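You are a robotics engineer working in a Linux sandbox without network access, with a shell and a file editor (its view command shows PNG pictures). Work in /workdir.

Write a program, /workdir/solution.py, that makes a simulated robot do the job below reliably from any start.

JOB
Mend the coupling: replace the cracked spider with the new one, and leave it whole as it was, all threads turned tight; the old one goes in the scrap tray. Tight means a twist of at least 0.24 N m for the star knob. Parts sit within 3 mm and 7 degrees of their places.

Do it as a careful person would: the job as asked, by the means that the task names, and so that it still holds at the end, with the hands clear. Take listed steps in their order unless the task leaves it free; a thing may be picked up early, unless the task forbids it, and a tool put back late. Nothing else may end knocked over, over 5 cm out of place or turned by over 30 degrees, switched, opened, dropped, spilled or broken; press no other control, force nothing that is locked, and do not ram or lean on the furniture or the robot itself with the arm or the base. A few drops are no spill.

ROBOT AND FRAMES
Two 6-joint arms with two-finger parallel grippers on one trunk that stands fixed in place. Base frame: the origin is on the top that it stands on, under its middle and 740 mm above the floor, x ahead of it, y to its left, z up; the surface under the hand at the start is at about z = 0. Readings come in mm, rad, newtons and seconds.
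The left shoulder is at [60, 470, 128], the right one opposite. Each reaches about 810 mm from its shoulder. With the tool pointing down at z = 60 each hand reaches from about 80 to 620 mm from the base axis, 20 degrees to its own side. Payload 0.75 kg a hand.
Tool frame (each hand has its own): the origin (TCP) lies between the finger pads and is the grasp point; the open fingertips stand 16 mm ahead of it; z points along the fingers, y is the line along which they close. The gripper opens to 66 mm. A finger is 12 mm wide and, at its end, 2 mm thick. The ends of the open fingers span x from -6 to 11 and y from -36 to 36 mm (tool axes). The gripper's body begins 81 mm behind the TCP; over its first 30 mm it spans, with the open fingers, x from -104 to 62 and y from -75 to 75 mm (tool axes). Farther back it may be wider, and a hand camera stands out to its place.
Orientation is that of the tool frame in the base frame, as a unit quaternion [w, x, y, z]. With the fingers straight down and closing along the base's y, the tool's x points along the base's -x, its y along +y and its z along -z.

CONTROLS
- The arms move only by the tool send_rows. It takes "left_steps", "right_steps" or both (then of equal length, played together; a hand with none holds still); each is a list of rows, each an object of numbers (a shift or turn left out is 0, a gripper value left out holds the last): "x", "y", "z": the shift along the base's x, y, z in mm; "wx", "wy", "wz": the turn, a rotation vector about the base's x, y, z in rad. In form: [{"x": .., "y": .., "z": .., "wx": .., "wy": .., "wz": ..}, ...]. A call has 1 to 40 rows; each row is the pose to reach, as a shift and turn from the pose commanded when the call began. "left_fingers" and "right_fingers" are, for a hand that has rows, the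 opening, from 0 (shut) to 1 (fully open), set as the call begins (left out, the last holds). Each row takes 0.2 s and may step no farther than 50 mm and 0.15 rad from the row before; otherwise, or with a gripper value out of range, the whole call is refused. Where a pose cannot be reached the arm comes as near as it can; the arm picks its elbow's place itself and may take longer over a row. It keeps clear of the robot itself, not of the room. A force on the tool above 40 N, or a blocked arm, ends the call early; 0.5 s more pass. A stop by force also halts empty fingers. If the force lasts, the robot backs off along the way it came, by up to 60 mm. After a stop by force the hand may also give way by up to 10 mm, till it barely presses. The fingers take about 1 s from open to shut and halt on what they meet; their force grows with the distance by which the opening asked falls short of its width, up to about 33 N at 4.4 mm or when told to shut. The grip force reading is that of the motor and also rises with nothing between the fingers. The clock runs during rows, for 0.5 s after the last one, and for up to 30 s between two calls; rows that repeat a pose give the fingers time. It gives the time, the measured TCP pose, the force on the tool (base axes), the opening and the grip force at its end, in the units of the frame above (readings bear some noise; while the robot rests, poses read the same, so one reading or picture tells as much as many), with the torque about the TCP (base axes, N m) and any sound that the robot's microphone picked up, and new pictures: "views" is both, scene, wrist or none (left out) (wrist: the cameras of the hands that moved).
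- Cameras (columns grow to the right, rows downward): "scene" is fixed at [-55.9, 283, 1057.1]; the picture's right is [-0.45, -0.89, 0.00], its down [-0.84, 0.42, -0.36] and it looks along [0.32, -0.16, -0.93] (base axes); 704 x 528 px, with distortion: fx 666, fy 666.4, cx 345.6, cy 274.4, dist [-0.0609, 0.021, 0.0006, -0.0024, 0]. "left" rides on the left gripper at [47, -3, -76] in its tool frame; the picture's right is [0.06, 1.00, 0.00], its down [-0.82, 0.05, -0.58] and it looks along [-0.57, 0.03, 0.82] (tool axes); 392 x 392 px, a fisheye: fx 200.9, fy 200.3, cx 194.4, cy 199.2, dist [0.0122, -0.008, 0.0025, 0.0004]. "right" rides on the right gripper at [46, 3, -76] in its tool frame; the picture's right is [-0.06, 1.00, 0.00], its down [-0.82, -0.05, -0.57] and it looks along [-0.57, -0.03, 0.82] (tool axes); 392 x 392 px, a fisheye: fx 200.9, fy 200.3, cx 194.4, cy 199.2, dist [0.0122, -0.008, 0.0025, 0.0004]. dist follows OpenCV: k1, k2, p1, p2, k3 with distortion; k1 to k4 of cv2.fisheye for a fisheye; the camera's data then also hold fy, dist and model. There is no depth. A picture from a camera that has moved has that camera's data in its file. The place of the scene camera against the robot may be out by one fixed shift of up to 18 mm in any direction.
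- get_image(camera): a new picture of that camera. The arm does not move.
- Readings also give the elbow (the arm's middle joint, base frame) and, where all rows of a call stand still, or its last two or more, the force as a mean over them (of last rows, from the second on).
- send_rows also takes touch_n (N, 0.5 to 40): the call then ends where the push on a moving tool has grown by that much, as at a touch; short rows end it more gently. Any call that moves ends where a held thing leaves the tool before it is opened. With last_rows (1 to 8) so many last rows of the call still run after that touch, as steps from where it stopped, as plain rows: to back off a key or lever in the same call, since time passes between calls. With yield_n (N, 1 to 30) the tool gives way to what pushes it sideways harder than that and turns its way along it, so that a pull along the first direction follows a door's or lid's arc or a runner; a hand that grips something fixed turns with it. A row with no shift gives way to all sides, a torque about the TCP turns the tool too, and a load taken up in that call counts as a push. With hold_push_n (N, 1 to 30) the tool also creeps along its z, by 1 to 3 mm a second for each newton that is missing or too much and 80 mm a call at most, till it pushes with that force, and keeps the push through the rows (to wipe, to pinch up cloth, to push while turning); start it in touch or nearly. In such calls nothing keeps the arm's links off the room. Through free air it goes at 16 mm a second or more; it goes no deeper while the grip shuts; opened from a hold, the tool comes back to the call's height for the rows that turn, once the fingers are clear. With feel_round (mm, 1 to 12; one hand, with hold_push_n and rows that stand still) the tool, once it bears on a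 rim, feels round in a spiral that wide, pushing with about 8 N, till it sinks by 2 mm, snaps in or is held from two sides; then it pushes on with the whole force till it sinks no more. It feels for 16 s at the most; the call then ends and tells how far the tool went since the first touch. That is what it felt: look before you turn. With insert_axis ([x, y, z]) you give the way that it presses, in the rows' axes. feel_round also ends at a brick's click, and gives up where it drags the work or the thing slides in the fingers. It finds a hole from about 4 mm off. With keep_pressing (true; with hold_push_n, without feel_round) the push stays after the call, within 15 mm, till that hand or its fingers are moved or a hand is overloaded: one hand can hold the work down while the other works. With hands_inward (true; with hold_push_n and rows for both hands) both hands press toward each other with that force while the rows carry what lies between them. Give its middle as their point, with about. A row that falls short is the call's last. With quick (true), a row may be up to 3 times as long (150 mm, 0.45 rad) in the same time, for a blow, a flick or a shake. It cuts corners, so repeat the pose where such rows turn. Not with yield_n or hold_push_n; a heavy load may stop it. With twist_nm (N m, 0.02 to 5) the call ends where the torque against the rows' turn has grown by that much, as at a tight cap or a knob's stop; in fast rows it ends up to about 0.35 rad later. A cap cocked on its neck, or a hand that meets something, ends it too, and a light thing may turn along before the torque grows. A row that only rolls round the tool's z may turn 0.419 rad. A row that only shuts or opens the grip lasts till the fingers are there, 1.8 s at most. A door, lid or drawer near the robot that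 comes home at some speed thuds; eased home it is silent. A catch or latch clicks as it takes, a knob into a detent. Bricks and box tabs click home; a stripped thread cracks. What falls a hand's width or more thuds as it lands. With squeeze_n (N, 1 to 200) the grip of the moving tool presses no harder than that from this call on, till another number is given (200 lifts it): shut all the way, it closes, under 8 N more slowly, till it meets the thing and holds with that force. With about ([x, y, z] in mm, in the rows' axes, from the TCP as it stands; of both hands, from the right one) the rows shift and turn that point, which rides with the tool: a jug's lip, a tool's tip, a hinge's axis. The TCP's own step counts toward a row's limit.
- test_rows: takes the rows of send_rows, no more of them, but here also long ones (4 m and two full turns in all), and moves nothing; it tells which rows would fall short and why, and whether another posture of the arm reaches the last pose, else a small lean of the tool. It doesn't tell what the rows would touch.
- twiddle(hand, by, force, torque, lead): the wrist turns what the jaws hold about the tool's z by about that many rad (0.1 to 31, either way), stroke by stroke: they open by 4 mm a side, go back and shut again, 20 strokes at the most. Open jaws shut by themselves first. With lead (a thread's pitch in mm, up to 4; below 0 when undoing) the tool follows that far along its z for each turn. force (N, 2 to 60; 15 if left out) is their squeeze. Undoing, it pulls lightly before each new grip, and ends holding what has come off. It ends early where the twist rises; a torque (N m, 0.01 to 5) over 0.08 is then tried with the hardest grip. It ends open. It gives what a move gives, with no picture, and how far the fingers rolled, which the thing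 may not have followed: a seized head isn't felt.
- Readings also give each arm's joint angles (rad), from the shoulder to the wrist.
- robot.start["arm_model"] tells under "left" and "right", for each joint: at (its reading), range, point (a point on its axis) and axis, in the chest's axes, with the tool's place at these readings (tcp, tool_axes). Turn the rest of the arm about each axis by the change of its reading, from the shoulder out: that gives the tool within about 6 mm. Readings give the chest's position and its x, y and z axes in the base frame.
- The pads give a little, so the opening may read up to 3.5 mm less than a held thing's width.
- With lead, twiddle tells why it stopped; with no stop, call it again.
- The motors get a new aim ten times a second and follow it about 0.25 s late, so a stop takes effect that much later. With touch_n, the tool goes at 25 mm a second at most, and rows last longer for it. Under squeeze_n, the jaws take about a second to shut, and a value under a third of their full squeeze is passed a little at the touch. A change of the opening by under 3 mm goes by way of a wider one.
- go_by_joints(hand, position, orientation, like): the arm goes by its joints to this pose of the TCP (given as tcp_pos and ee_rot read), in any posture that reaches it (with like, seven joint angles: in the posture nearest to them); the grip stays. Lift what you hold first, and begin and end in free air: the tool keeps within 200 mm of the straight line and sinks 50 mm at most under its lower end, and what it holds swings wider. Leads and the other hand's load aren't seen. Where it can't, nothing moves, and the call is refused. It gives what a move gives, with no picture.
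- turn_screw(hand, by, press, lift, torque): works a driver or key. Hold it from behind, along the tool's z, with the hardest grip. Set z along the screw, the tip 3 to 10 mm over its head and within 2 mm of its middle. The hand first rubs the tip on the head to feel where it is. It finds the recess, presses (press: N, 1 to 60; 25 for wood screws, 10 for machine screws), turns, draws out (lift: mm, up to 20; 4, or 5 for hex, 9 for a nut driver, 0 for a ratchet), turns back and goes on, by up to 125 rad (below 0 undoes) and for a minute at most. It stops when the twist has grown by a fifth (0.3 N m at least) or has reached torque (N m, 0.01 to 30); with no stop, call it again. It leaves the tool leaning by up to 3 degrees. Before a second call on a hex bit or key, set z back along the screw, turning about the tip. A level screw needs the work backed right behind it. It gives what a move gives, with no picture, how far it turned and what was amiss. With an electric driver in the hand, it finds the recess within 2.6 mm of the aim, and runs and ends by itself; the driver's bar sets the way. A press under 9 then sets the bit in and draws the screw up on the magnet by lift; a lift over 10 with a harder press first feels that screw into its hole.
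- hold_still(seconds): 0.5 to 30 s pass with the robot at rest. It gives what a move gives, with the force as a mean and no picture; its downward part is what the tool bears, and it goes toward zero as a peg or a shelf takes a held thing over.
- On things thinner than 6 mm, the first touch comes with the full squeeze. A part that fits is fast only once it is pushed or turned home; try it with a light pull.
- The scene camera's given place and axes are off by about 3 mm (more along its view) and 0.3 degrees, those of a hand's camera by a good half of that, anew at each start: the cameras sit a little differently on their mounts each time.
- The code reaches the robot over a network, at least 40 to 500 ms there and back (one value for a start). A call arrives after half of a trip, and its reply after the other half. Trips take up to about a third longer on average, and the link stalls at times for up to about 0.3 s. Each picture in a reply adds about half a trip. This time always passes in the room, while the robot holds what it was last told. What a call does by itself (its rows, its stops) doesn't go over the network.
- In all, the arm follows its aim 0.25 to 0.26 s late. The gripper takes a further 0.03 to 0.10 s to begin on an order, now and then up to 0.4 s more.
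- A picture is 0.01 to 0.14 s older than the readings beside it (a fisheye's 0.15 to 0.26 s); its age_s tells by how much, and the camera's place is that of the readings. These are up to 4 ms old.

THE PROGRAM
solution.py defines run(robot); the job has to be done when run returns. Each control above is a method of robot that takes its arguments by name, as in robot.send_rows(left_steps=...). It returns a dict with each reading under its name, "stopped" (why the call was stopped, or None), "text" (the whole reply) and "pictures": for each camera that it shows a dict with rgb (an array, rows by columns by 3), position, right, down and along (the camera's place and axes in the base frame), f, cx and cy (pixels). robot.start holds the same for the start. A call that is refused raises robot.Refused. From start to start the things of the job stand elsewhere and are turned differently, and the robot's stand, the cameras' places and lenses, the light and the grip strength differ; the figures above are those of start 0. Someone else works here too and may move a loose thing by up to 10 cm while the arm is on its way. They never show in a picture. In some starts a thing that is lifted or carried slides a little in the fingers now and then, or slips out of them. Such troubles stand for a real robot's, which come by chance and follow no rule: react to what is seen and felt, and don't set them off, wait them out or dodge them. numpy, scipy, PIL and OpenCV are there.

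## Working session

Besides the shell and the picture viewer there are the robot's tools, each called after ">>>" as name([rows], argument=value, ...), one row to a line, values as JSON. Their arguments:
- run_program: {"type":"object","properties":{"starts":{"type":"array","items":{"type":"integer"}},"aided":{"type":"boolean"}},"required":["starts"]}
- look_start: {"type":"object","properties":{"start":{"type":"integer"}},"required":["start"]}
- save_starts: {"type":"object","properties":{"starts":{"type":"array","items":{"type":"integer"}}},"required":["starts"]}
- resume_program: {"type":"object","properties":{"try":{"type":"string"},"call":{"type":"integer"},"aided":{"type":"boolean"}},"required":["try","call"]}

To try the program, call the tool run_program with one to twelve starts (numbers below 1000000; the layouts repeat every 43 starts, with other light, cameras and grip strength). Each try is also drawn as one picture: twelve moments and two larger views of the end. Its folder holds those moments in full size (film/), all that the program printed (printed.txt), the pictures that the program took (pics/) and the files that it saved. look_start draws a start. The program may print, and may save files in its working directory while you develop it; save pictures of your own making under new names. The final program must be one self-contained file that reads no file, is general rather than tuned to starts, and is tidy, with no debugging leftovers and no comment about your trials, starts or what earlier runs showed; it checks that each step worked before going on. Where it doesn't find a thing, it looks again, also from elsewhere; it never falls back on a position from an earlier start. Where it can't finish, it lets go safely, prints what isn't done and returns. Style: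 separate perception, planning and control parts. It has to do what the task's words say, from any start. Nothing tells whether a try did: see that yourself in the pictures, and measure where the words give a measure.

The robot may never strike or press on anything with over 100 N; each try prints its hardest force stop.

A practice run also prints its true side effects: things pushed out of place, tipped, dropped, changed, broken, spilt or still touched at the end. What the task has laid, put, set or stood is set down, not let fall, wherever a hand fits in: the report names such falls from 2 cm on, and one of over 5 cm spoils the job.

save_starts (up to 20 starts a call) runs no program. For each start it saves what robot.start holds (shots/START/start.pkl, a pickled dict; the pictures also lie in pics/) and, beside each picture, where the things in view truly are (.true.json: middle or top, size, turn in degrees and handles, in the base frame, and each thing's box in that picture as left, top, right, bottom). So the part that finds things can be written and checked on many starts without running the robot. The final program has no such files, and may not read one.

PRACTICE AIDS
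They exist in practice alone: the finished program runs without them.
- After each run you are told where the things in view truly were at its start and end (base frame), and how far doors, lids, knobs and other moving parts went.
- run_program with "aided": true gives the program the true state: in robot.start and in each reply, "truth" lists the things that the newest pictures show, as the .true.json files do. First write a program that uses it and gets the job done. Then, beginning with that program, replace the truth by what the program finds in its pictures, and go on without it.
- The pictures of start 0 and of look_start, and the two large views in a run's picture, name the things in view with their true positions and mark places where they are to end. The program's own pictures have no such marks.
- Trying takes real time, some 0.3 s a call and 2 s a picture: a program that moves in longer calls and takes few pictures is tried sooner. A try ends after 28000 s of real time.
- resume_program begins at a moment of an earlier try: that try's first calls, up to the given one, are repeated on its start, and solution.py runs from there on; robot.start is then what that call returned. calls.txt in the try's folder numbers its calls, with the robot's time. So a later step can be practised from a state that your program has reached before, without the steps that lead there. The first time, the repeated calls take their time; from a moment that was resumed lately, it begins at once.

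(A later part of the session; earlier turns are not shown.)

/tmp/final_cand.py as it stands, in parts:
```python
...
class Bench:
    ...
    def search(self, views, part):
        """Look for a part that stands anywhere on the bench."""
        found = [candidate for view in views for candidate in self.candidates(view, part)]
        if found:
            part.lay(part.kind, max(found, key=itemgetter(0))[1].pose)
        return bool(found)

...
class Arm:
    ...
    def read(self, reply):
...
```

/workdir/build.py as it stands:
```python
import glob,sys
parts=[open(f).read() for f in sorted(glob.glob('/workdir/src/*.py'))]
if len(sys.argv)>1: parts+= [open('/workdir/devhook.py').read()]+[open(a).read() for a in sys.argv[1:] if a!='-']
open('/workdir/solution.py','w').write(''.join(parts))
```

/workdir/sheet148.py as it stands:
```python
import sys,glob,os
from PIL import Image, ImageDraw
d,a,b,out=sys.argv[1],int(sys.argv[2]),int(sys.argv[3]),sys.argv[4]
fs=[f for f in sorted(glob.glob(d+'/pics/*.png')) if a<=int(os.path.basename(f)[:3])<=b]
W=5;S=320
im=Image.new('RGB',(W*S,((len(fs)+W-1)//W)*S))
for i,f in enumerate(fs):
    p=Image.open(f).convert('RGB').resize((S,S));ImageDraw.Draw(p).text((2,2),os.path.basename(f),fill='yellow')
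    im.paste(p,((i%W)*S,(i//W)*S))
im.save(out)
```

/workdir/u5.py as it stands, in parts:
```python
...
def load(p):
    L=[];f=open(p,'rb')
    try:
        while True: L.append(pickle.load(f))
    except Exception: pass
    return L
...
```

View /workdir/runs/032_start193/film.png

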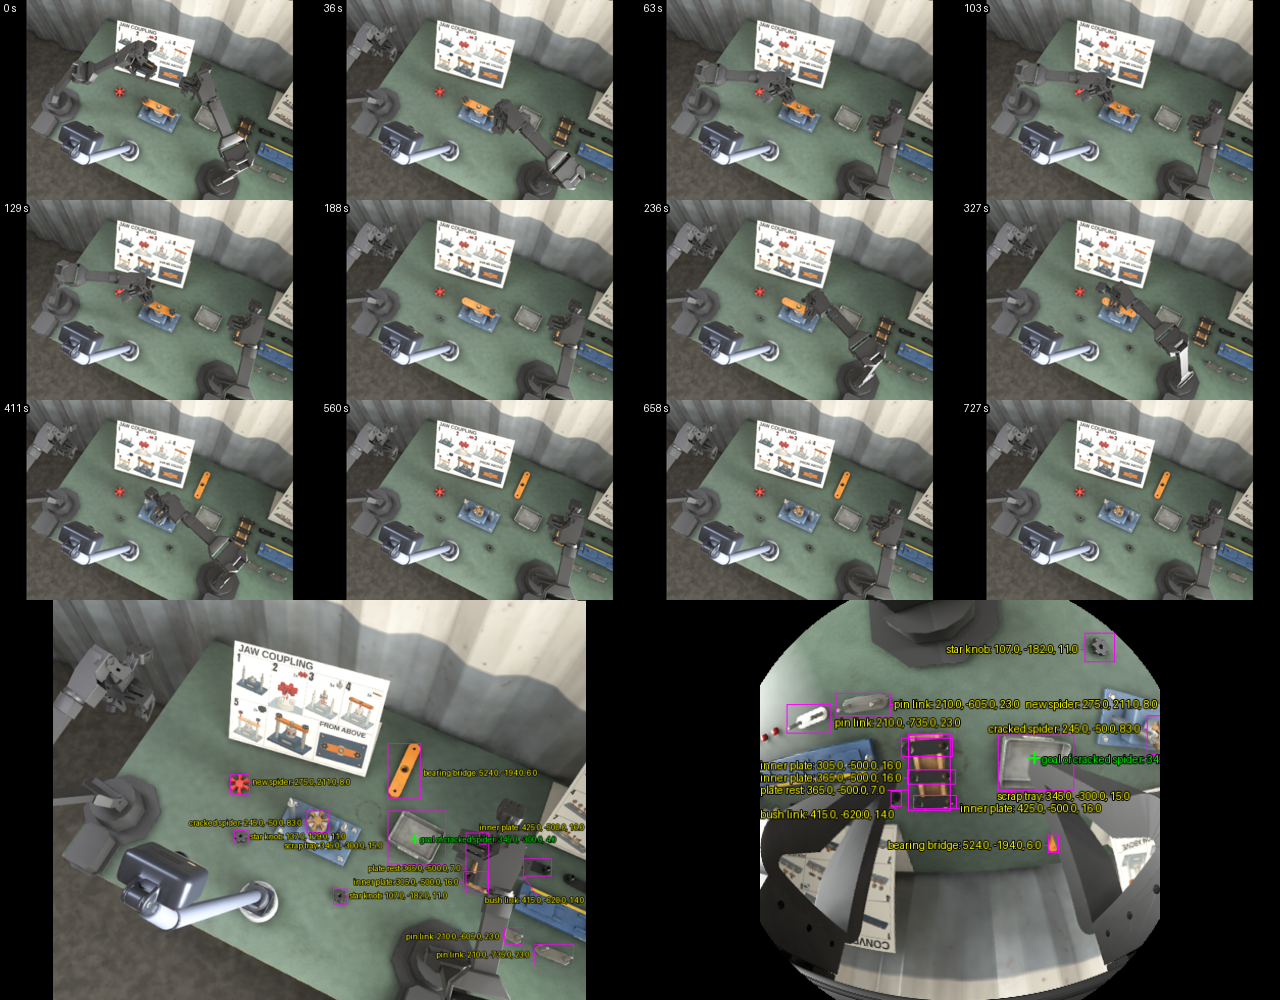

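```bash
cd /workdir && python3 sheet148.py runs/032_start193 208 242 /tmp/s193.png; python3 - <<'E'
import json,glob
for f in sorted(glob.glob('/workdir/runs/032_start193/pics/2[0-4]*_right.json')):
    print(f[-14:],[round(x) for x in json.load(open(f))['position']])
E
sed -n 178,196p runs/032_start193/calls.txt | tr '\n' ';'; cat src/g_plan.py
```

```text
200_right.json [476, -190, 137]
208_right.json [478, -189, 143]
211_right.json [239, -96, 234]
216_right.json [239, -97, 206]
220_right.json [239, -95, 189]
222_right.json [240, -97, 189]
226_right.json [239, -95, 212]
230_right.json [184, -143, 228]
233_right.json [143, -52, 306]
236_right.json [165, -154, 300]
238_right.json [149, 93, 186]
240_right.json [149, -195, 182]
242_right.json [254, -100, 306]
245_right.json [138, 100, 228]
247_right.json [124, -96, 221]
249_right.json [157, -293, 352]
178 378.7 s send_rows;179 379.5 s send_rows;180 380.8 s send_rows;181 381.9 s send_rows;182 382.9 s send_rows;183 383.7 s send_rows;184 386.0 s send_rows;185 386.7 s send_rows;186 388.9 s send_rows;187 391.2 s send_rows;188 392.0 s send_rows;189 394.9 s send_rows;190 396.3 s send_rows;191 398.7 s send_rows;192 399.5 s send_rows;193 404.7 s send_rows;194 405.5 s go_by_joints;195 406.2 s send_rows;196 410.9 s send_rows;

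# ======================================================================================
# Planning: reach, clearance, grips, places to set things down and the ways between them.
# ======================================================================================

FULL_OPENING = 66.0
ROLL_LIMIT, BEND_LIMIT = 160 * DEG, 122 * DEG
HOVER = 45.0
MARGIN = 14.0   # that a way keeps round things
SAG = 9.0       # by which the tool may trail below a rising way
CAMERA_AT = (47.0, 0.0, -76.0)
TRUNK_RADIUS = 32.0
RUN_UP, SHOVE = 22.0, 40.0   # how far behind a part the fingers come down, and how far they shove it
# The share of its lean that the tool keeps over either end of a way, and how fast that fades.
LEAN_FADES = ((1.0, 1), (0.75, 3))
LEANS = np.array([0, -12, 12, -20, 20, -28, 28, -35, 35, -42, 42]) * DEG


class Failure(Exception):
    """A step could not be done."""


class Kinematics:
    def __init__(self, model, chest):
        moving = [k for k, axis in enumerate(model["axis"]) if norm(np.array(axis)) > 0.5]
        self.moving, self.rest = moving, np.array(model["at"])[moving]
        self.points = apply(chest, np.array(model["point"])[moving])
        self.axes = unit(np.array(model["axis"])[moving]) @ chest[:3, :3].T
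        self.tool = chest @ pose(model["tcp"], Rotation.from_matrix(np.array(model["tool_axes"]).T).as_matrix())
        self.shoulder, elbow, wrist = self.points[[1, 2, 4]]
        links = np.diff([self.shoulder, elbow, wrist, self.tool[:3, 3]], axis=0)
        self.upper_arm, self.forearm, self.hand_length = norm(links)
        self.span = self.upper_arm + self.forearm

    def forward(self, joints):
        """The tool's pose and the Jacobian of its nudge."""
        T, points, axes = np.eye(4), [], []
        for point, axis, rotation in zip(self.points, self.axes, turn(self.axes * (joints - self.rest)[:, None])):
            points.append(apply(T, point))
            axes.append(T[:3, :3] @ axis)
            T = T @ pose(point - rotation @ point, rotation)
        T = T @ self.tool
        return T, np.vstack([np.cross(axes, T[:3, 3] - np.array(points)).T, np.array(axes).T])

    def solve(self, T, joints):
        """The joint angles for a pose, in the posture that `joints` is in."""
        joints, scale = joints.copy(), np.array([1, 1, 1, 200, 200, 200])
        for _ in range(40):
            now, J = self.forward(joints)
            miss, J = difference(T, now) * scale, J * scale[:, None]
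            step = np.linalg.solve(J.T @ J + 4 * np.eye(6), J.T @ miss)
            joints += step * min(1, 0.4 / max(np.abs(step).max(), 1e-9))
            if norm(miss) < 0.02:
                break
        return wrap(joints)

    def azimuth(self, position):
        return np.arctan2(position[..., 1] - self.shoulder[1], position[..., 0] - self.shoulder[0])

    def roll(self, T):
        """The wrist's turn from its middle position, for a tool that points down."""
        return wrap(np.arctan2(-T[..., 0, 1], T[..., 1, 1]) - self.azimuth(T[..., :3, 3]))

    def wrist(self, T, rise=0.0):
        """Where the wrist is, from the shoulder, with the tool at this pose raised by `rise`."""
        return T[..., :3, 3] + UP * rise - self.hand_length * T[..., :3, 2] - self.shoulder

    def wrist_angles(self, T, rise=0.0):
        """For a tool that leans: by how much the wrist is bent too far or too little (below zero: neither),
        and its turn."""
        wrist = self.wrist(T, rise)
        length = norm(wrist)[..., None]
        cosine = (length ** 2 + self.forearm ** 2 - self.upper_arm ** 2) / (2 * length * self.forearm)
        slope = np.arcsin(wrist[..., 2:] / length) - np.arccos(np.clip(cosine, -1, 1))
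        outward = unit(wrist * [1, 1, 0])
        x, y, z = np.einsum("...i,...ij->j...", outward * np.cos(slope) + UP * np.sin(slope), T[..., :3, :3])
        downward = np.sum((outward * np.sin(slope) - UP * np.cos(slope)) * T[..., :3, 2], -1)
        return np.maximum(np.arctan2(np.hypot(x, y), z) - BEND_LIMIT, 0.3 - downward), np.arctan2(-y, -x)

    def spare_reach(self, T, rise=0.0):
        """How much farther the arm could stretch, or fold, at this pose raised by `rise`."""
        wrist = self.wrist(T, rise)
        return np.minimum(self.span - norm(wrist), norm(wrist[..., :2]) - 170)

    def within_reach(self, T):
        wrist = self.wrist(T)
        return shifted(T, -unit(wrist) * max(norm(wrist) - self.span + 1.5, 0))


def hand_points(opening):
    """Points, in the tool frame, on the fingers and on the gripper's body."""
    sections = [(16, -2.5, 7.5, 2), (0, -8, 11, 9), (-15, -13, 15, 16), (-31, -19, 20, 23), (-52, -29, 30, 30)]
    fingers = [(x, sign * (opening / 2 + y), z) for z, back, front, thick in sections
               for x in (back, front) for y in (0, thick) for sign in (-1, 1)]
    body = itertools.product(np.linspace(-104, 62, 10), np.linspace(-75, 75, 9), [-81])
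    rim = itertools.product(np.linspace(-104, 62, 4), np.linspace(-75, 75, 4), [-150])
    wrist = itertools.product((-55, 55), (-55, 55), [-235])
    return np.array([*fingers, *body, *rim, *wrist])


def grip_on(kind, yaw=0.0, lean=0.0, offset=0.0):
    """The tool's pose in the frame of a part that it holds. A lean swings it about the ends of the pads."""
    pads = tool_pose((0, 0, kind.grip_height - 10 + 5 * abs(lean)), yaw, lean)
    return pose((offset, 0, 0)) @ inverse(kind.rest) @ pads @ pose((0, 0, -10))


def all_grips(kind):
    return [grip_on(kind, *way) for way in itertools.product(kind.grip_yaws, LEANS, kind.offsets)]


def squared(part):
    """The part's pose with just the tilt of its rest, about its middle."""
    stand, half = part.pose @ inverse(part.kind.rest), UP * part.kind.depth / 2
    return upright(apply(stand, half) - half, yaw_of(stand)) @ part.kind.rest


def rests_for(part, hold, worst):
    """The rests (kind, pose), from upright to `worst`, into which a hand that holds the part so can lay it."""
    body = hand_points(0)[hand_points(0)[:, 2] < -60]
    for kind in part.kinds:
        spins = [kind.rest @ spun(angle) for angle in np.arange(0, 2 * np.pi - 0.01, part.standing.symmetry)]
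        rest = min(spins, key=lambda T: (T @ hold)[2, 2])
        if tilt_of(rest @ hold) > 126 * DEG and apply(rest @ hold, body)[:, 2].min() > 8:
            yield kind, rest
        if kind is worst:
            return


def raising_grips(part, kind):
    """The grips with which a part can be brought from this fallen rest into a better one."""
    return [hold for hold in all_grips(kind) if any(better is not kind for better, _ in rests_for(part, hold, kind))]


class Obstacles:
    """The heights of everything on the bench, but for some parts or solids. Pictures do not show the free room
    over a thing's foot: `slope` is how steeply unknown things are taken to rise from there."""

    def __init__(self, bench, but=(), slope=np.inf):
        self.height = bench.ground.height.astype(np.float32)
        known = [body for body in bench.bodies() if getattr(body, "state", SEATED) != HELD]
        for body in known:
            self.height[ndimage.binary_dilation(shadow(body.corners()), iterations=3)] = 0
        self.height[~ndimage.binary_opening(self.height > 0, np.ones((2, 2)))] = 0
        inward = np.maximum(ndimage.distance_transform_edt(self.height > 0), 1) * CELL
        self.height = np.minimum(self.height, 20 + slope * inward)
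        solids = [(body, solid) for body in known if body not in but for solid in body.solids if solid not in but]
        for body, solid in solids:
            corners = apply(body.pose, solid.corners())
            loops = [apply(body.pose, np.c_[loop, np.full(len(loop), solid.z1)])[:, :2]
                     for loop in (solid.outline, *solid.holes)]
            cells = shadow(corners) if tilt_of(body.pose) > 20 * DEG else cover(loops)
            self.height = np.maximum(self.height, cells * corners[:, 2].max())
        self.height[[0, -1]] = self.height[:, [0, -1]] = CEILING
        beside_trunk = norm(bench.ground.grid) > TRUNK_RADIUS
        free = [beside_trunk & (self.height <= max(z - 3, 0)) for z in np.arange(0, CEILING + 2 * LEVEL, LEVEL)]
        distances = [cv2.distanceTransform(level.astype(np.uint8), cv2.DIST_L2, 5) for level in free]
        self.distance = np.array(distances).clip(0, 50) * CELL

    def clearance(self, poses, points):
        """At each pose, the least level distance from any of the points to something as high as it."""
        points = spread_out(poses, points)
        level = np.clip(points[..., 2] // LEVEL, 0, len(self.distance) - 1).astype(int)
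        return self.distance[(level, *cell_of(points))].min(-1)

    def rise_needed(self, poses, points, margin):
        """How far each pose must be raised for the points to pass over everything within the margin."""
        size = 2 * int(margin / CELL) + 1
        height = cv2.dilate(self.height.astype(np.float32), cv2.getStructuringElement(cv2.MORPH_ELLIPSE, (size, size)))
        points = spread_out(poses, points)
        return (height[cell_of(points)] + margin - points[..., 2]).max(-1)


def grip_costs(kinematics, obstacles, tools, opening):
    """How awkward each of these poses is for the open hand; inf where it cannot be taken."""
    clearance, spare = obstacles.clearance(tools, hand_points(opening)), kinematics.spare_reach(tools, HOVER + 15)
    strain, roll = kinematics.wrist_angles(tools, HOVER + 15)
    roll = np.maximum(np.abs(roll), np.abs(kinematics.roll(tools)))
    cost = 6 * np.exp(-clearance / 7) + 4 * np.exp(-spare / 15) + 0.15 * roll ** 2
    return np.where((clearance > 0) & (spare > -6) & (roll < ROLL_LIMIT) & (strain < 0), cost, np.inf)


def plan_grip(bench, kinematics, part, holds):
    """The best of these grips on a part that rests on the bench: its cost, and the tool's pose in the part's frame.
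    One that has been tried at this place before is less liked."""
    tools = squared(part) @ np.array(holds)
    costs = np.min([grip_costs(kinematics, Obstacles(bench, [part], slope), tools, open_for(part.kind)) + penalty
                    for slope, penalty in ((np.inf, 0), (2.0, 6))], 0)
    costs += 2 * np.arccos(np.clip(-tools[:, 2, 2], -1, 1)) + (norm(tools[:, :2, 3] - part.middle[:2]) / 35) ** 2
    costs += [2 * sum(alike(tool, tried, 10, 15 * DEG) for tried in part.reached_at) for tool in tools]
    return costs.min(), holds[costs.argmin()]


def open_for(kind):
    return min(kind.grip_width + 20, FULL_OPENING)


def plan_spot(bench, part, grip, kind, rest, giver, taker, other, wanted):
    """A free place at which the arm `giver`, holding the part by `grip`, can lay it in this rest, and `taker` can
    pick it up again by one of the `wanted` grips. Ground that the `other` arm reaches too is kept for handing over."""
    obstacles = Obstacles(bench, [part])
    spots = np.array([pose([*xy, 0]) for xy in bench_grid(14.0).reshape(-1, 2) if xy[0] > 20])
    spots = spots[obstacles.clearance(spots, np.zeros((1, 3))) > min(kind.radius, 28) + 8]
    above = spots @ grip_on(part.standing)
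    spots = spots[(giver.spare_reach(above, HOVER + 15) > 3) & (taker.spare_reach(above, HOVER + 15) > 3)]
    poses = (spots[:, None] @ np.array([spun(yaw) @ rest for yaw in np.arange(12) * 30 * DEG])).reshape(-1, 4, 4)
    if len(poses) == 0:
        return None
    room = obstacles.clearance(poses, part_points(kind))
    tools = poses @ inverse(grip)
    cost = grip_costs(giver, obstacles, tools, open_for(kind)) + np.where(room > 8, 8 * np.exp(-room / 16), np.inf)
    cost += norm(poses[:, :2, 3] - bench.fixture.pose[:2, 3]) / 200 + carry_costs(bench, part, poses[:, :2, 3])
    if taker is giver:
        cost += 1.5 * np.clip(other.spare_reach(tools, HOVER) / 60 + 1, 0, 1)
    if wanted:
        usable = np.isfinite(cost)
        lying = poses[usable] @ inverse(rest) @ kind.rest
        cost[usable] += np.min([grip_costs(taker, obstacles, lying @ hold, open_for(kind)) for hold in wanted], 0)
    TRACE('spot', part.name, round(tilt_of(rest) / DEG), cost.min(), poses[cost.argmin(), :2, 3], room[cost.argmin()], giver.roll(tools[cost.argmin()]) / DEG)
    return poses[cost.argmin()] if np.isfinite(cost.min()) else None


def carry_costs(bench, part, goals):
    """The cost of carrying the part straight to each goal, for the loose things that it would pass over."""
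    ways, cost = goals - part.position[:2], np.zeros(len(goals))
    for thing in (thing for thing in bench.parts if thing.state == LOOSE):
        offset = thing.position[:2] - part.position[:2]
        nearest = ways * np.clip(ways @ offset / np.maximum(norm(ways), 1) ** 2, 0, 1)[:, None]
        cost += 1.5 * np.exp(-np.maximum(norm(nearest - offset) - thing.kind.radius - part.kind.radius, 0) / 25)
    return cost


def plan_shove(bench, kinematics, part):
    """The best stroke of the shut fingers that shoves a part into the open: its cost, first pose and shift."""
    everything, others = Obstacles(bench), Obstacles(bench, [part])
    outline, strokes = apply(part.pose, part_points(part.kind)), []
    for angle, flip in itertools.product(np.arange(24) * 15 * DEG, (0, np.pi)):
        way = np.r_[heading(angle), 0]
        along, across = turned_2d(outline[:, :2] - part.middle[:2], -angle).T
        behind = along[np.abs(across) < 14].min(initial=0) - RUN_UP
        start = tool_pose(part.middle * [1, 1, 0] + way * behind + UP * 23, angle + flip)
        slides = np.array([pose(way * length) for length in np.linspace(10, SHOVE, 4)])
        hand = np.r_[grip_costs(kinematics, everything, start[None], 0),
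                     grip_costs(kinematics, others, slides @ shifted(start, way * RUN_UP), 0)]
        room = others.clearance(slides, outline)
        cost = hand.max() + 8 * np.exp(-room / 12).mean() + (0 if room[-1] > 8 else np.inf)
        strokes.append((cost, start, way * (RUN_UP + SHOVE)))
    return min(strokes, key=itemgetter(0))


def plan_looks(bench, kinematics, point, offsets, blinds=()):
    """Poses from which the hand's camera sees a point from up to three sides, and none of the `blinds` hides it.
    Each has the first of these offsets (back from the point, height) that can be taken."""
    obstacles, hand, looks = Obstacles(bench), hand_points(FULL_OPENING), []
    for side in (-110, 0, 110):
        for (back, z), swing in itertools.product(offsets, (0, -30, 30)):
            yaw = kinematics.azimuth(point) + (side + swing) * DEG
            tool = tool_pose([*(point[:2] - heading(yaw) * back), z], yaw)
            eye = apply(tool, CAMERA_AT)
            if (kinematics.spare_reach(tool, 20.0) > 0 and abs(kinematics.roll(tool)) < ROLL_LIMIT
                    and tool[0, 3] > 0 and obstacles.clearance(tool, hand) > 12
                    and obstacles.rise_needed(tool, hand, MARGIN) < 0
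                    and cast(eye, unit(point - eye)[None], blinds)[0][0] > norm(point - eye)):
                looks.append(tool)
                break
    return looks


def slant_offsets(part):
    """Offsets for close looks at a part, all with the fingers higher than it can stand."""
    lowest = 35 + max(1.2 * part.standing.radius, *(solid.z1 for solid in part.standing.solids))
    raised = max(part.middle[2] - 30, 0)
    return [(share * (lowest + rise + 12), raised + lowest + rise)
            for rise, share in ((0, 0.9), (35, 0.9), (0, 1.5), (70, 0.7), (120, 0.5))]


def plan_drop(bench, part, grip, kinematics):
    """A place in the tray at which this arm can set the part down, or None."""
    obstacles = Obstacles(bench, [part, TRAY_FLOOR])
    ways = itertools.product((-16, -8, 0, 8, 16), (-6, 0, 6), np.arange(36) * 10 * DEG)
    poses = levelled(bench.tray.pose, TRAY_FLOOR.z1) @ np.array([upright((x, y, 0), yaw) for x, y, yaw in ways])
    room = obstacles.clearance(poses, part_points(part.kind))
    cost = grip_costs(kinematics, obstacles, poses @ inverse(grip), FULL_OPENING) + 8 * np.exp(-room / 8)
    cost += norm(poses[:, :2, 3] - bench.tray.position[:2]) / 100
    TRACE('drop', cost.min(), poses[cost.argmin(), :2, 3], room[cost.argmin()])
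    return poses[cost.argmin()] if np.isfinite(cost.min()) else None


def way_through(kinematics, start, via, goal, swing, kept, haste):
    """Poses along two straight legs, with the wrist turning evenly and the tool's lean fading toward the middle."""
    first, last = start[:3, 3], goal[:3, 3]
    length = norm(via - first) + norm(last - via)
    shares = np.linspace(0, 1, 2 + int(max(length / 20, swing / 0.12, 5 * haste - 5)))
    places = np.array([np.interp(shares, (0, 0.5, 1), column) for column in zip(first, via, last)]).T
    yaws = kinematics.azimuth(places) + np.interp(shares, (0, 1), (kinematics.roll(start), kinematics.roll(goal)))
    tilts = turn(np.clip(kept - haste * np.c_[shares, 1 - shares], 0, 1) @ [lean_of(start), lean_of(goal)])
    return length, np.array([tool_pose(*step) @ pose(rotation=tilt) for *step, tilt in zip(places, yaws, tilts)])


def raise_way(kinematics, obstacles, poses, points):
    """Raise the poses into one arch over all obstacles, as far as the arm reaches. Returns its shortfall."""
    heights, wrists = poses[:, 2, 3].copy(), kinematics.wrist(poses)
    needed = ndimage.maximum_filter1d(heights + np.maximum(obstacles.rise_needed(poses, points, MARGIN) + SAG, 0), 2)
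    needed = np.minimum(np.maximum.accumulate(needed), np.maximum.accumulate(needed[::-1])[::-1])
    headroom = np.sqrt(np.maximum((kinematics.span - 3) ** 2 - norm(wrists[:, :2]) ** 2, 0)) - wrists[:, 2]
    poses[:, 2, 3] = np.minimum(needed, heights + np.maximum(headroom, 0))
    return (np.maximum(needed - poses[:, 2, 3], 0).mean() + np.maximum(-kinematics.spare_reach(poses), 0).max()
            + 100 * max(kinematics.wrist_angles(poses)[0].max(), 0)
            + np.maximum(4 - obstacles.clearance(poses, points), 0).max())


def plan_route(kinematics, obstacles, start, goal, points):
    """Poses from start to goal that keep the points clear of everything, and are no higher than they must be."""
    first, last = start[:3, 3], goal[:3, 3]
    swing = abs(kinematics.roll(goal) - kinematics.roll(start))
    swing += abs(wrap(kinematics.azimuth(last) - kinematics.azimuth(first)))
    detours = [np.zeros(3)]
    if norm(last - first) > 60 or swing > 1:
        detours += [np.r_[heading(angle) * length, 0] for length in (60, 130) for angle in np.arange(8) * 45 * DEG]
    fades = LEAN_FADES if max(norm(lean_of(start)), norm(lean_of(goal))) > 0.2 else LEAN_FADES[:1]
    ways = []
    for detour, (kept, haste) in itertools.product(detours, fades):
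        length, poses = way_through(kinematics, start, (first + last) / 2 + detour, goal, swing, kept, haste)
        short = raise_way(kinematics, obstacles, poses, points)
        ways.append((length + 1.5 * poses[:, 2, 3].max() + 200 * short + 10 * haste, poses))
    TRACE('route', first, last, len(min(ways, key=itemgetter(0))[1]), min(ways, key=itemgetter(0))[1][:, 2, 3].max(), raise_way(kinematics, obstacles, min(ways, key=itemgetter(0))[1].copy(), points))
    return [*min(ways, key=itemgetter(0))[1], goal]
```

View /tmp/s193.png

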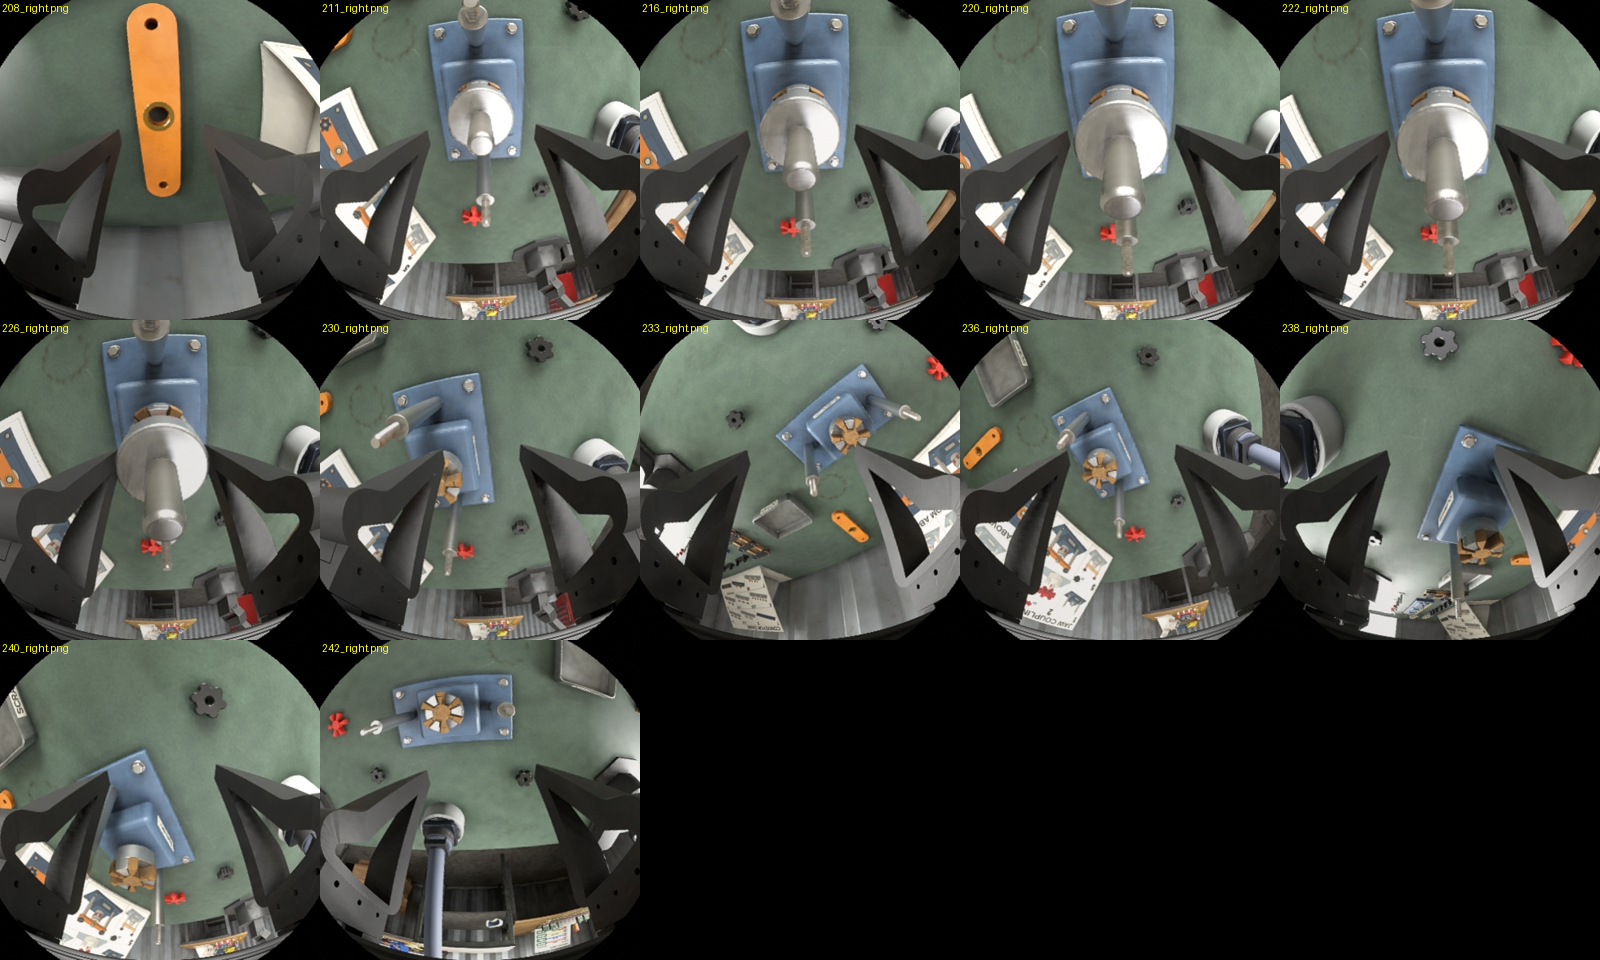

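```bash
cd /workdir && cat > u19.py <<'E'
import glob,re,numpy as np
np.set_printoptions(precision=0,suppress=True)
num=lambda s:np.array([float(x) for x in re.findall(r'-?\d+\.?\d*',s)])
for f in sorted(glob.glob('runs/0[12-3]*/trace.txt')):
    L=open(f).read().split('\n'); run=f.split('/')[1]; fx=None
    for i,l in enumerate(L):
        if '] F [' in l: fx=num(l.split('F')[1])[:2]
        if 'MISHAP the upper hub is no longer' in l:
            before=L[max(0,i-25):i]
            inj=any('EVENT DROP' in b for b in L[max(0,i-14):i])
            route=[b for b in before if '] route' in b]; lifted=[k for k,b in enumerate(before) if 'lifted upper' in b]
            r=num(route[-1].split('route')[1]) if route else np.zeros(8)
            after=[b for b in L[i-4:i+140] if 'TRUTH upper hub' in b]
            nxt=next((k for k,b in enumerate(L[i:]) if 'clasp upper hub' in b),400)
            tr=[b for b in L[i-4:i+nxt] if 'TRUTH upper hub' in b]
            t=num(tr[-1].split('hub')[1]) if tr else None
            lastmove=[b for b in before if re.search('route|lifted|settle|sink|offered',b)][-1].split()[1]
            print(run,l.split()[0],'INJ' if inj else 'nat',lastmove,'fx',fx,'way',r[:3],r[3:6],'->',None if t is None else (t[:3],int(t[4])),'' if nxt<400 else 'NOREGRIP')
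E
python3 u19.py | sed 's/array(//g; s/\. / /g; s/\.\]/]/g; s/\.,/,/g; s/  */ /g' | cut -c1-150
```

```text
018_start41 [187] nat lifted fx [252 48] way [254 213 98] [252 48 159] -> ([244, 49, 114]), 0) 
019_start41 [176] nat lifted fx [252 48] way [300 363 74] [252 48 159] -> ([244, 50, 114]), 0) 
022_start26 [178] nat lifted fx [246 54] way [244 318 68] [246 54 159] -> ([244, 50, 115]), 0) 
024_start90 [175] nat route fx [296 99] way [296 100 136] [202 294 82] -> ([237, 325, 37]), 0) 
```

```bash
cd /workdir && cat > u19.py <<'E'
import glob,re,numpy as np
np.set_printoptions(precision=0,suppress=True)
num=lambda s:np.array([float(x) for x in re.findall(r'-?\d+\.?\d*',s)])
for f in sorted(glob.glob('runs/0[12-3]*/trace.txt')):
    L=open(f).read().split('\n'); run=f.split('/')[1]; fx=None; done=-1
    for i,l in enumerate(L):
        if '] F [' in l: fx=num(l.split('F')[1])[:2]
        if 'HUNT upper hub' in l and i>done:
            k0=max([k for k in range(i) if 'lifted upper hub' in L[k]],default=None)
            if k0 is None: continue
            seg=L[k0:i]
            if any('STEP' in b for b in seg): continue
            inj=[b for b in L[k0-3:i] if 'EVENT DROP' in b or 'injected' in b]
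            route=[b for b in seg if '] route' in b]
            r=num(route[0].split('route')[1]) if route else np.zeros(8)
            nxt=next((k for k,b in enumerate(L[i:]) if 'clasp upper hub' in b),100000); done=i+nxt
            tr=[b for b in L[k0:i+nxt] if 'TRUTH upper hub' in b]
            t=num(tr[-1].split('hub')[1]) if tr else np.zeros(5)
            mis=[b.split('MISHAP')[1][15:40] for b in seg if 'MISHAP' in b][:1]
            print(run,l.split()[0],'INJ' if inj else 'nat','way',r[:3],r[3:6],'->',t[:3],int(t[4]),mis,'' if nxt<100000 else 'NOREGRIP')
E
python3 u19.py | sed 's/\. / /g; s/\.\]/]/g; s/  */ /g' | cut -c1-150; grep -l "on the floor" runs/*/* 2>/dev/null | head
```

```text
017_start35 [190] nat way [244 -46 134] [ 496 -238 80] -> [337 -36 22] 115 ['was stopped: stopped in r'] NOREGRIP
018_start41 [189] nat way [0 0 0] [0 0 0] -> [244 49 114] 0 ['is no longer in the finge'] 
019_start41 [178] nat way [0 0 0] [0 0 0] -> [244 50 114] 0 ['is no longer in the finge'] 
019_start7 [268] nat way [ 259 -237 58] [295 -45 148] -> [ 254 -211 37] 0 ['was stopped: stopped in r'] 
020_start0 [199] INJ way [253 52 135] [118 168 81] -> [122 163 37] 0 [''] 
020_start10 [225] INJ way [238 -45 135] [ 201 -238 81] -> [242 -8 112] 46 [''] NOREGRIP
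020_start12 [186] INJ way [250 51 134] [187 238 82] -> [173 164 37] 0 [''] 
020_start14 [220] INJ way [298 -44 138] [ 230 -266 83] -> [ 221 -183 37] 0 [''] 
020_start17 [188] INJ way [293 44 135] [259 251 81] -> [175 257 26] 90 [''] 
020_start17 [312] nat way [199 251 53] [280 224 77] -> [219 237 37] 0 ['as stopped: stopped in ro'] 
020_start19 [272] INJ way [439 -97 49] [299 -6 148] -> [381 -61 37] 0 [''] 
020_start2 [246] INJ way [248 -53 135] [ 440 -140 81] -> [362 -44 29] 131 [''] NOREGRIP
020_start4 [292] INJ way [202 294 60] [296 99 158] -> [204 273 37] 0 [''] 
020_start5 [225] INJ way [294 99 139] [202 280 82] -> [203 284 37] 0 ['the upper hub is not free'] 
020_start7 [203] INJ way [294 -47 130] [ 454 -112 79] -> [ 429 -122 37] 0 [''] 
020_start8 [180] nat way [250 47 133] [146 238 81] -> [143 65 26] 90 ['as stopped: stopped in ro'] 
020_start8 [308] nat way [139 53 43] [ 34 -182 74] -> [ 18 -182 26] 90 [] 
020_start8 [339] nat way [ 22 -185 53] [ 54 -157 77] -> [ 46 -148 37] 0 [] 
021_start1 [190] INJ way [240 47 134] [160 252 80] -> [244 50 114] 0 [''] 
021_start10 [319] INJ way [ 441 -140 55] [237 -47 150] -> [ 461 -185 37] 0 [''] NOREGRIP
021_start11 [200] INJ way [201 -43 138] [ 146 -266 82] -> [ 37 -139 26] 90 [''] 
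021_start11 [354] nat way [ 28 -146 55] [ 121 -240 78] -> [ 97 -232 26] 90 [] 
021_start11 [397] nat way [ 115 -231 53] [ 118 -238 76] -> [ 103 -231 26] 90 [] 
021_start11 [433] nat way [ 117 -237 55] [ 118 -238 76] -> [ 103 -229 26] 90 [] 
021_start11 [470] nat way [ 113 -231 53] [ 117 -249 78] -> [ 103 -244 26] 90 [] 
021_start11 [508] nat way [ 117 -249 54] [ 118 -238 77] -> [ 103 -228 26] 90 [] 
021_start11 [544] nat way [ 113 -228 54] [ 50 -184 75] -> [ 37 -183 37] 0 [] 
021_start13 [202] INJ way [247 48 134] [355 198 82] -> [343 255 22] 115 [''] 
021_start13 [333] nat way [349 243 56] [356 320 73] -> [347 335 26] 90 [] 
021_start13 [373] nat way [356 330 58] [337 347 78] -> [339 357 37] 0 [] 
021_start15 [179] INJ way [294 46 135] [244 266 82] -> [168 196 22] 115 [''] NOREGRIP
021_start16 [188] INJ way [248 49 136] [160 252 81] -> [143 145 37] 0 [''] 
021_start16 [369] nat way [146 144 57] [248 49 149] -> [158 281 37] 0 ['did not go home'] 
021_start16 [457] nat way [160 278 60] [248 48 149] -> [244 265 37] 0 ['did not go home'] 
021_start18 [188] INJ way [247 -49 135] [ 202 -266 81] -> [245 -49 114] 0 [''] 
021_start20 [197] INJ way [301 94 135] [426 70 80] -> [296 100 114] 0 [''] 
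021_start23 [201] INJ way [298 100 137] [188 279 81] -> [145 199 26] 90 [''] 
021_start23 [374] nat way [140 194 51] [178 282 74] -> [174 276 37] 0 [] 
021_start3 [299] INJ way [ 216 -252 58] [249 -47 149] -> [ 116 -135 26] 90 [''] 
021_start3 [338] nat way [ 126 -127 49] [ 187 -251 77] -> [ 176 -239 26] 90 [] 
021_start3 [377] nat way [ 191 -249 53] [ 188 -266 76] -> [ 173 -253 26] 90 [] 
021_start3 [413] nat way [ 188 -265 52] [ 188 -266 76] -> [ 172 -253 26] 90 [] 
021_start3 [474] nat way [ 183 -261 51] [ 187 -263 78] -> [ 172 -254 26] 90 [] 
021_start3 [510] nat way [ 187 -269 55] [ 190 -269 77] -> [ 174 -250 26] 90 [] 
021_start3 [545] nat way [ 182 -256 51] [ 186 -289 77] -> [ 166 -286 26] 90 [] NOREGRIP
021_start6 [305] INJ way [ 135 -269 57] [199 -48 149] -> [ 125 -207 37] 0 [''] 
021_start9 [206] INJ way [289 0 129] [ 246 -235 81] -> [ 215 -303 22] 115 [''] 
021_start9 [331] nat way [ 213 -294 54] [ 175 -280 75] -> [ 166 -271 26] 90 [] 
021_start9 [370] nat way [ 165 -275 56] [ 236 -224 74] -> [ 252 -221 37] 0 [] 
022_start10 [330] INJ way [ 187 -263 59] [238 -48 150] -> [ 61 -211 37] 0 [''] 
022_start15 [188] INJ way [292 47 138] [244 266 83] -> [294 50 114] 0 [''] 
022_start21 [205] INJ way [242 -50 135] [ 188 -266 81] -> [ 185 -220 37] 0 [''] 
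022_start24 [210] INJ way [249 48 135] [132 266 81] -> [-318 307 -718] 115 [''] NOREGRIP
022_start25 [224] INJ way [301 97 137] [202 294 82] -> [126 158 26] 90 [''] 
022_start25 [373] nat way [143 159 52] [160 253 77] -> [153 239 26] 90 [] 
022_start25 [407] nat way [158 243 50] [180 270 75] -> [168 262 37] 0 [] 
022_start26 [180] nat way [0 0 0] [0 0 0] -> [244 50 115] 0 ['is no longer in the finge'] 
022_start26 [306] INJ way [118 98 56] [246 55 150] -> [241 56 128] 0 [''] 
022_start26 [376] nat way [241 59 150] [246 54 149] -> [116 94 37] 0 ['did not go home'] 
022_start26 [401] nat way [114 96 55] [246 55 149] -> [121 180 22] 115 ['as stopped: stopped in ro'] 
022_start26 [452] nat way [109 169 54] [ 37 275 80] -> [ 24 285 22] 115 [] 
022_start26 [534] nat way [ 30 276 55] [129 250 77] -> [148 252 26] 90 [] 
022_start26 [590] nat way [0 0 0] [0 0 0] -> [145 247 26] 90 ['as stopped: stopped in ro'] 
022_start26 [635] nat way [133 243 52] [147 239 73] -> [153 235 26] 90 [] 
022_start26 [673] nat way [143 235 60] [141 210 74] -> [159 205 37] 0 [] 
022_start27 [192] INJ way [252 -51 136] [ 202 -266 81] -> [245 -49 114] 0 [''] 
022_start28 [207] INJ way [253 50 134] [314 279 81] -> [378 183 22] 114 [''] 
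022_start28 [424] nat way [375 198 54] [300 318 74] -> [287 337 26] 90 [] 
022_start28 [484] nat way [301 331 58] [309 305 77] -> [303 310 37] 0 [] 
022_start29 [183] INJ way [295 2 133] [215 266 80] -> [ 87 162 22] 115 [''] 
022_start29 [312] nat way [ 76 156 56] [269 226 77] -> [275 208 26] 90 [] 
022_start29 [401] nat way [262 219 53] [256 253 77] -> [270 242 26] 90 [] 
022_start29 [490] nat way [258 252 53] [257 252 76] -> [269 243 26] 90 [] 
022_start29 [553] nat way [259 252 52] [260 251 77] -> [271 242 26] 90 [] 
022_start29 [614] nat way [255 251 55] [270 225 78] -> [284 214 26] 90 [] NOREGRIP
022_start3 [203] INJ way [249 -47 135] [ 230 -238 82] -> [ 164 -148 26] 90 [''] NOREGRIP
022_start30 [201] INJ way [246 50 136] [201 210 82] -> [208 188 37] 0 [''] 
024_start100 [310] nat way [ 229 -267 59] [298 -47 156] -> [ 246 -218 37] 0 ['was stopped: stopped in r'] 
024_start100 [418] nat way [ 251 -215 58] [298 -47 155] -> [ 241 -250 37] 0 ['did not go home'] 
024_start90 [177] nat way [296 100 136] [202 294 82] -> [237 325 37] 0 ['is no longer in the finge'] 
024_start92 [192] nat way [198 -47 135] [ 328 -126 80] -> [ 300 -113 37] 0 ['was stopped: stopped in r'] 
026_start148 [385] nat way [ 243 -238 58] [299 -4 152] -> [ 258 -184 37] 0 ['did not go home'] 
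028_start13 [363] nat way [358 195 57] [246 50 156] -> [185 266 37] 0 ['did not go home'] 
028_start36 [388] nat way [299 1 129] [272 195 81] -> [161 229 26] 90 ['as stopped: stopped in ro'] NOREGRIP
028_start9 [343] nat way [ 259 -196 59] [289 -1 157] -> [ 265 -196 37] 0 ['did not go home'] 
029_start36 [54] nat way [102 228 53] [ 89 170 76] -> [ 97 158 26] 90 [] 
029_start36 [104] nat way [ 97 161 49] [314 216 75] -> [390 307 37] 0 ['has run into something'] 
```

```bash
cd /workdir && python3 build.py -
```

```text
(no output)
```

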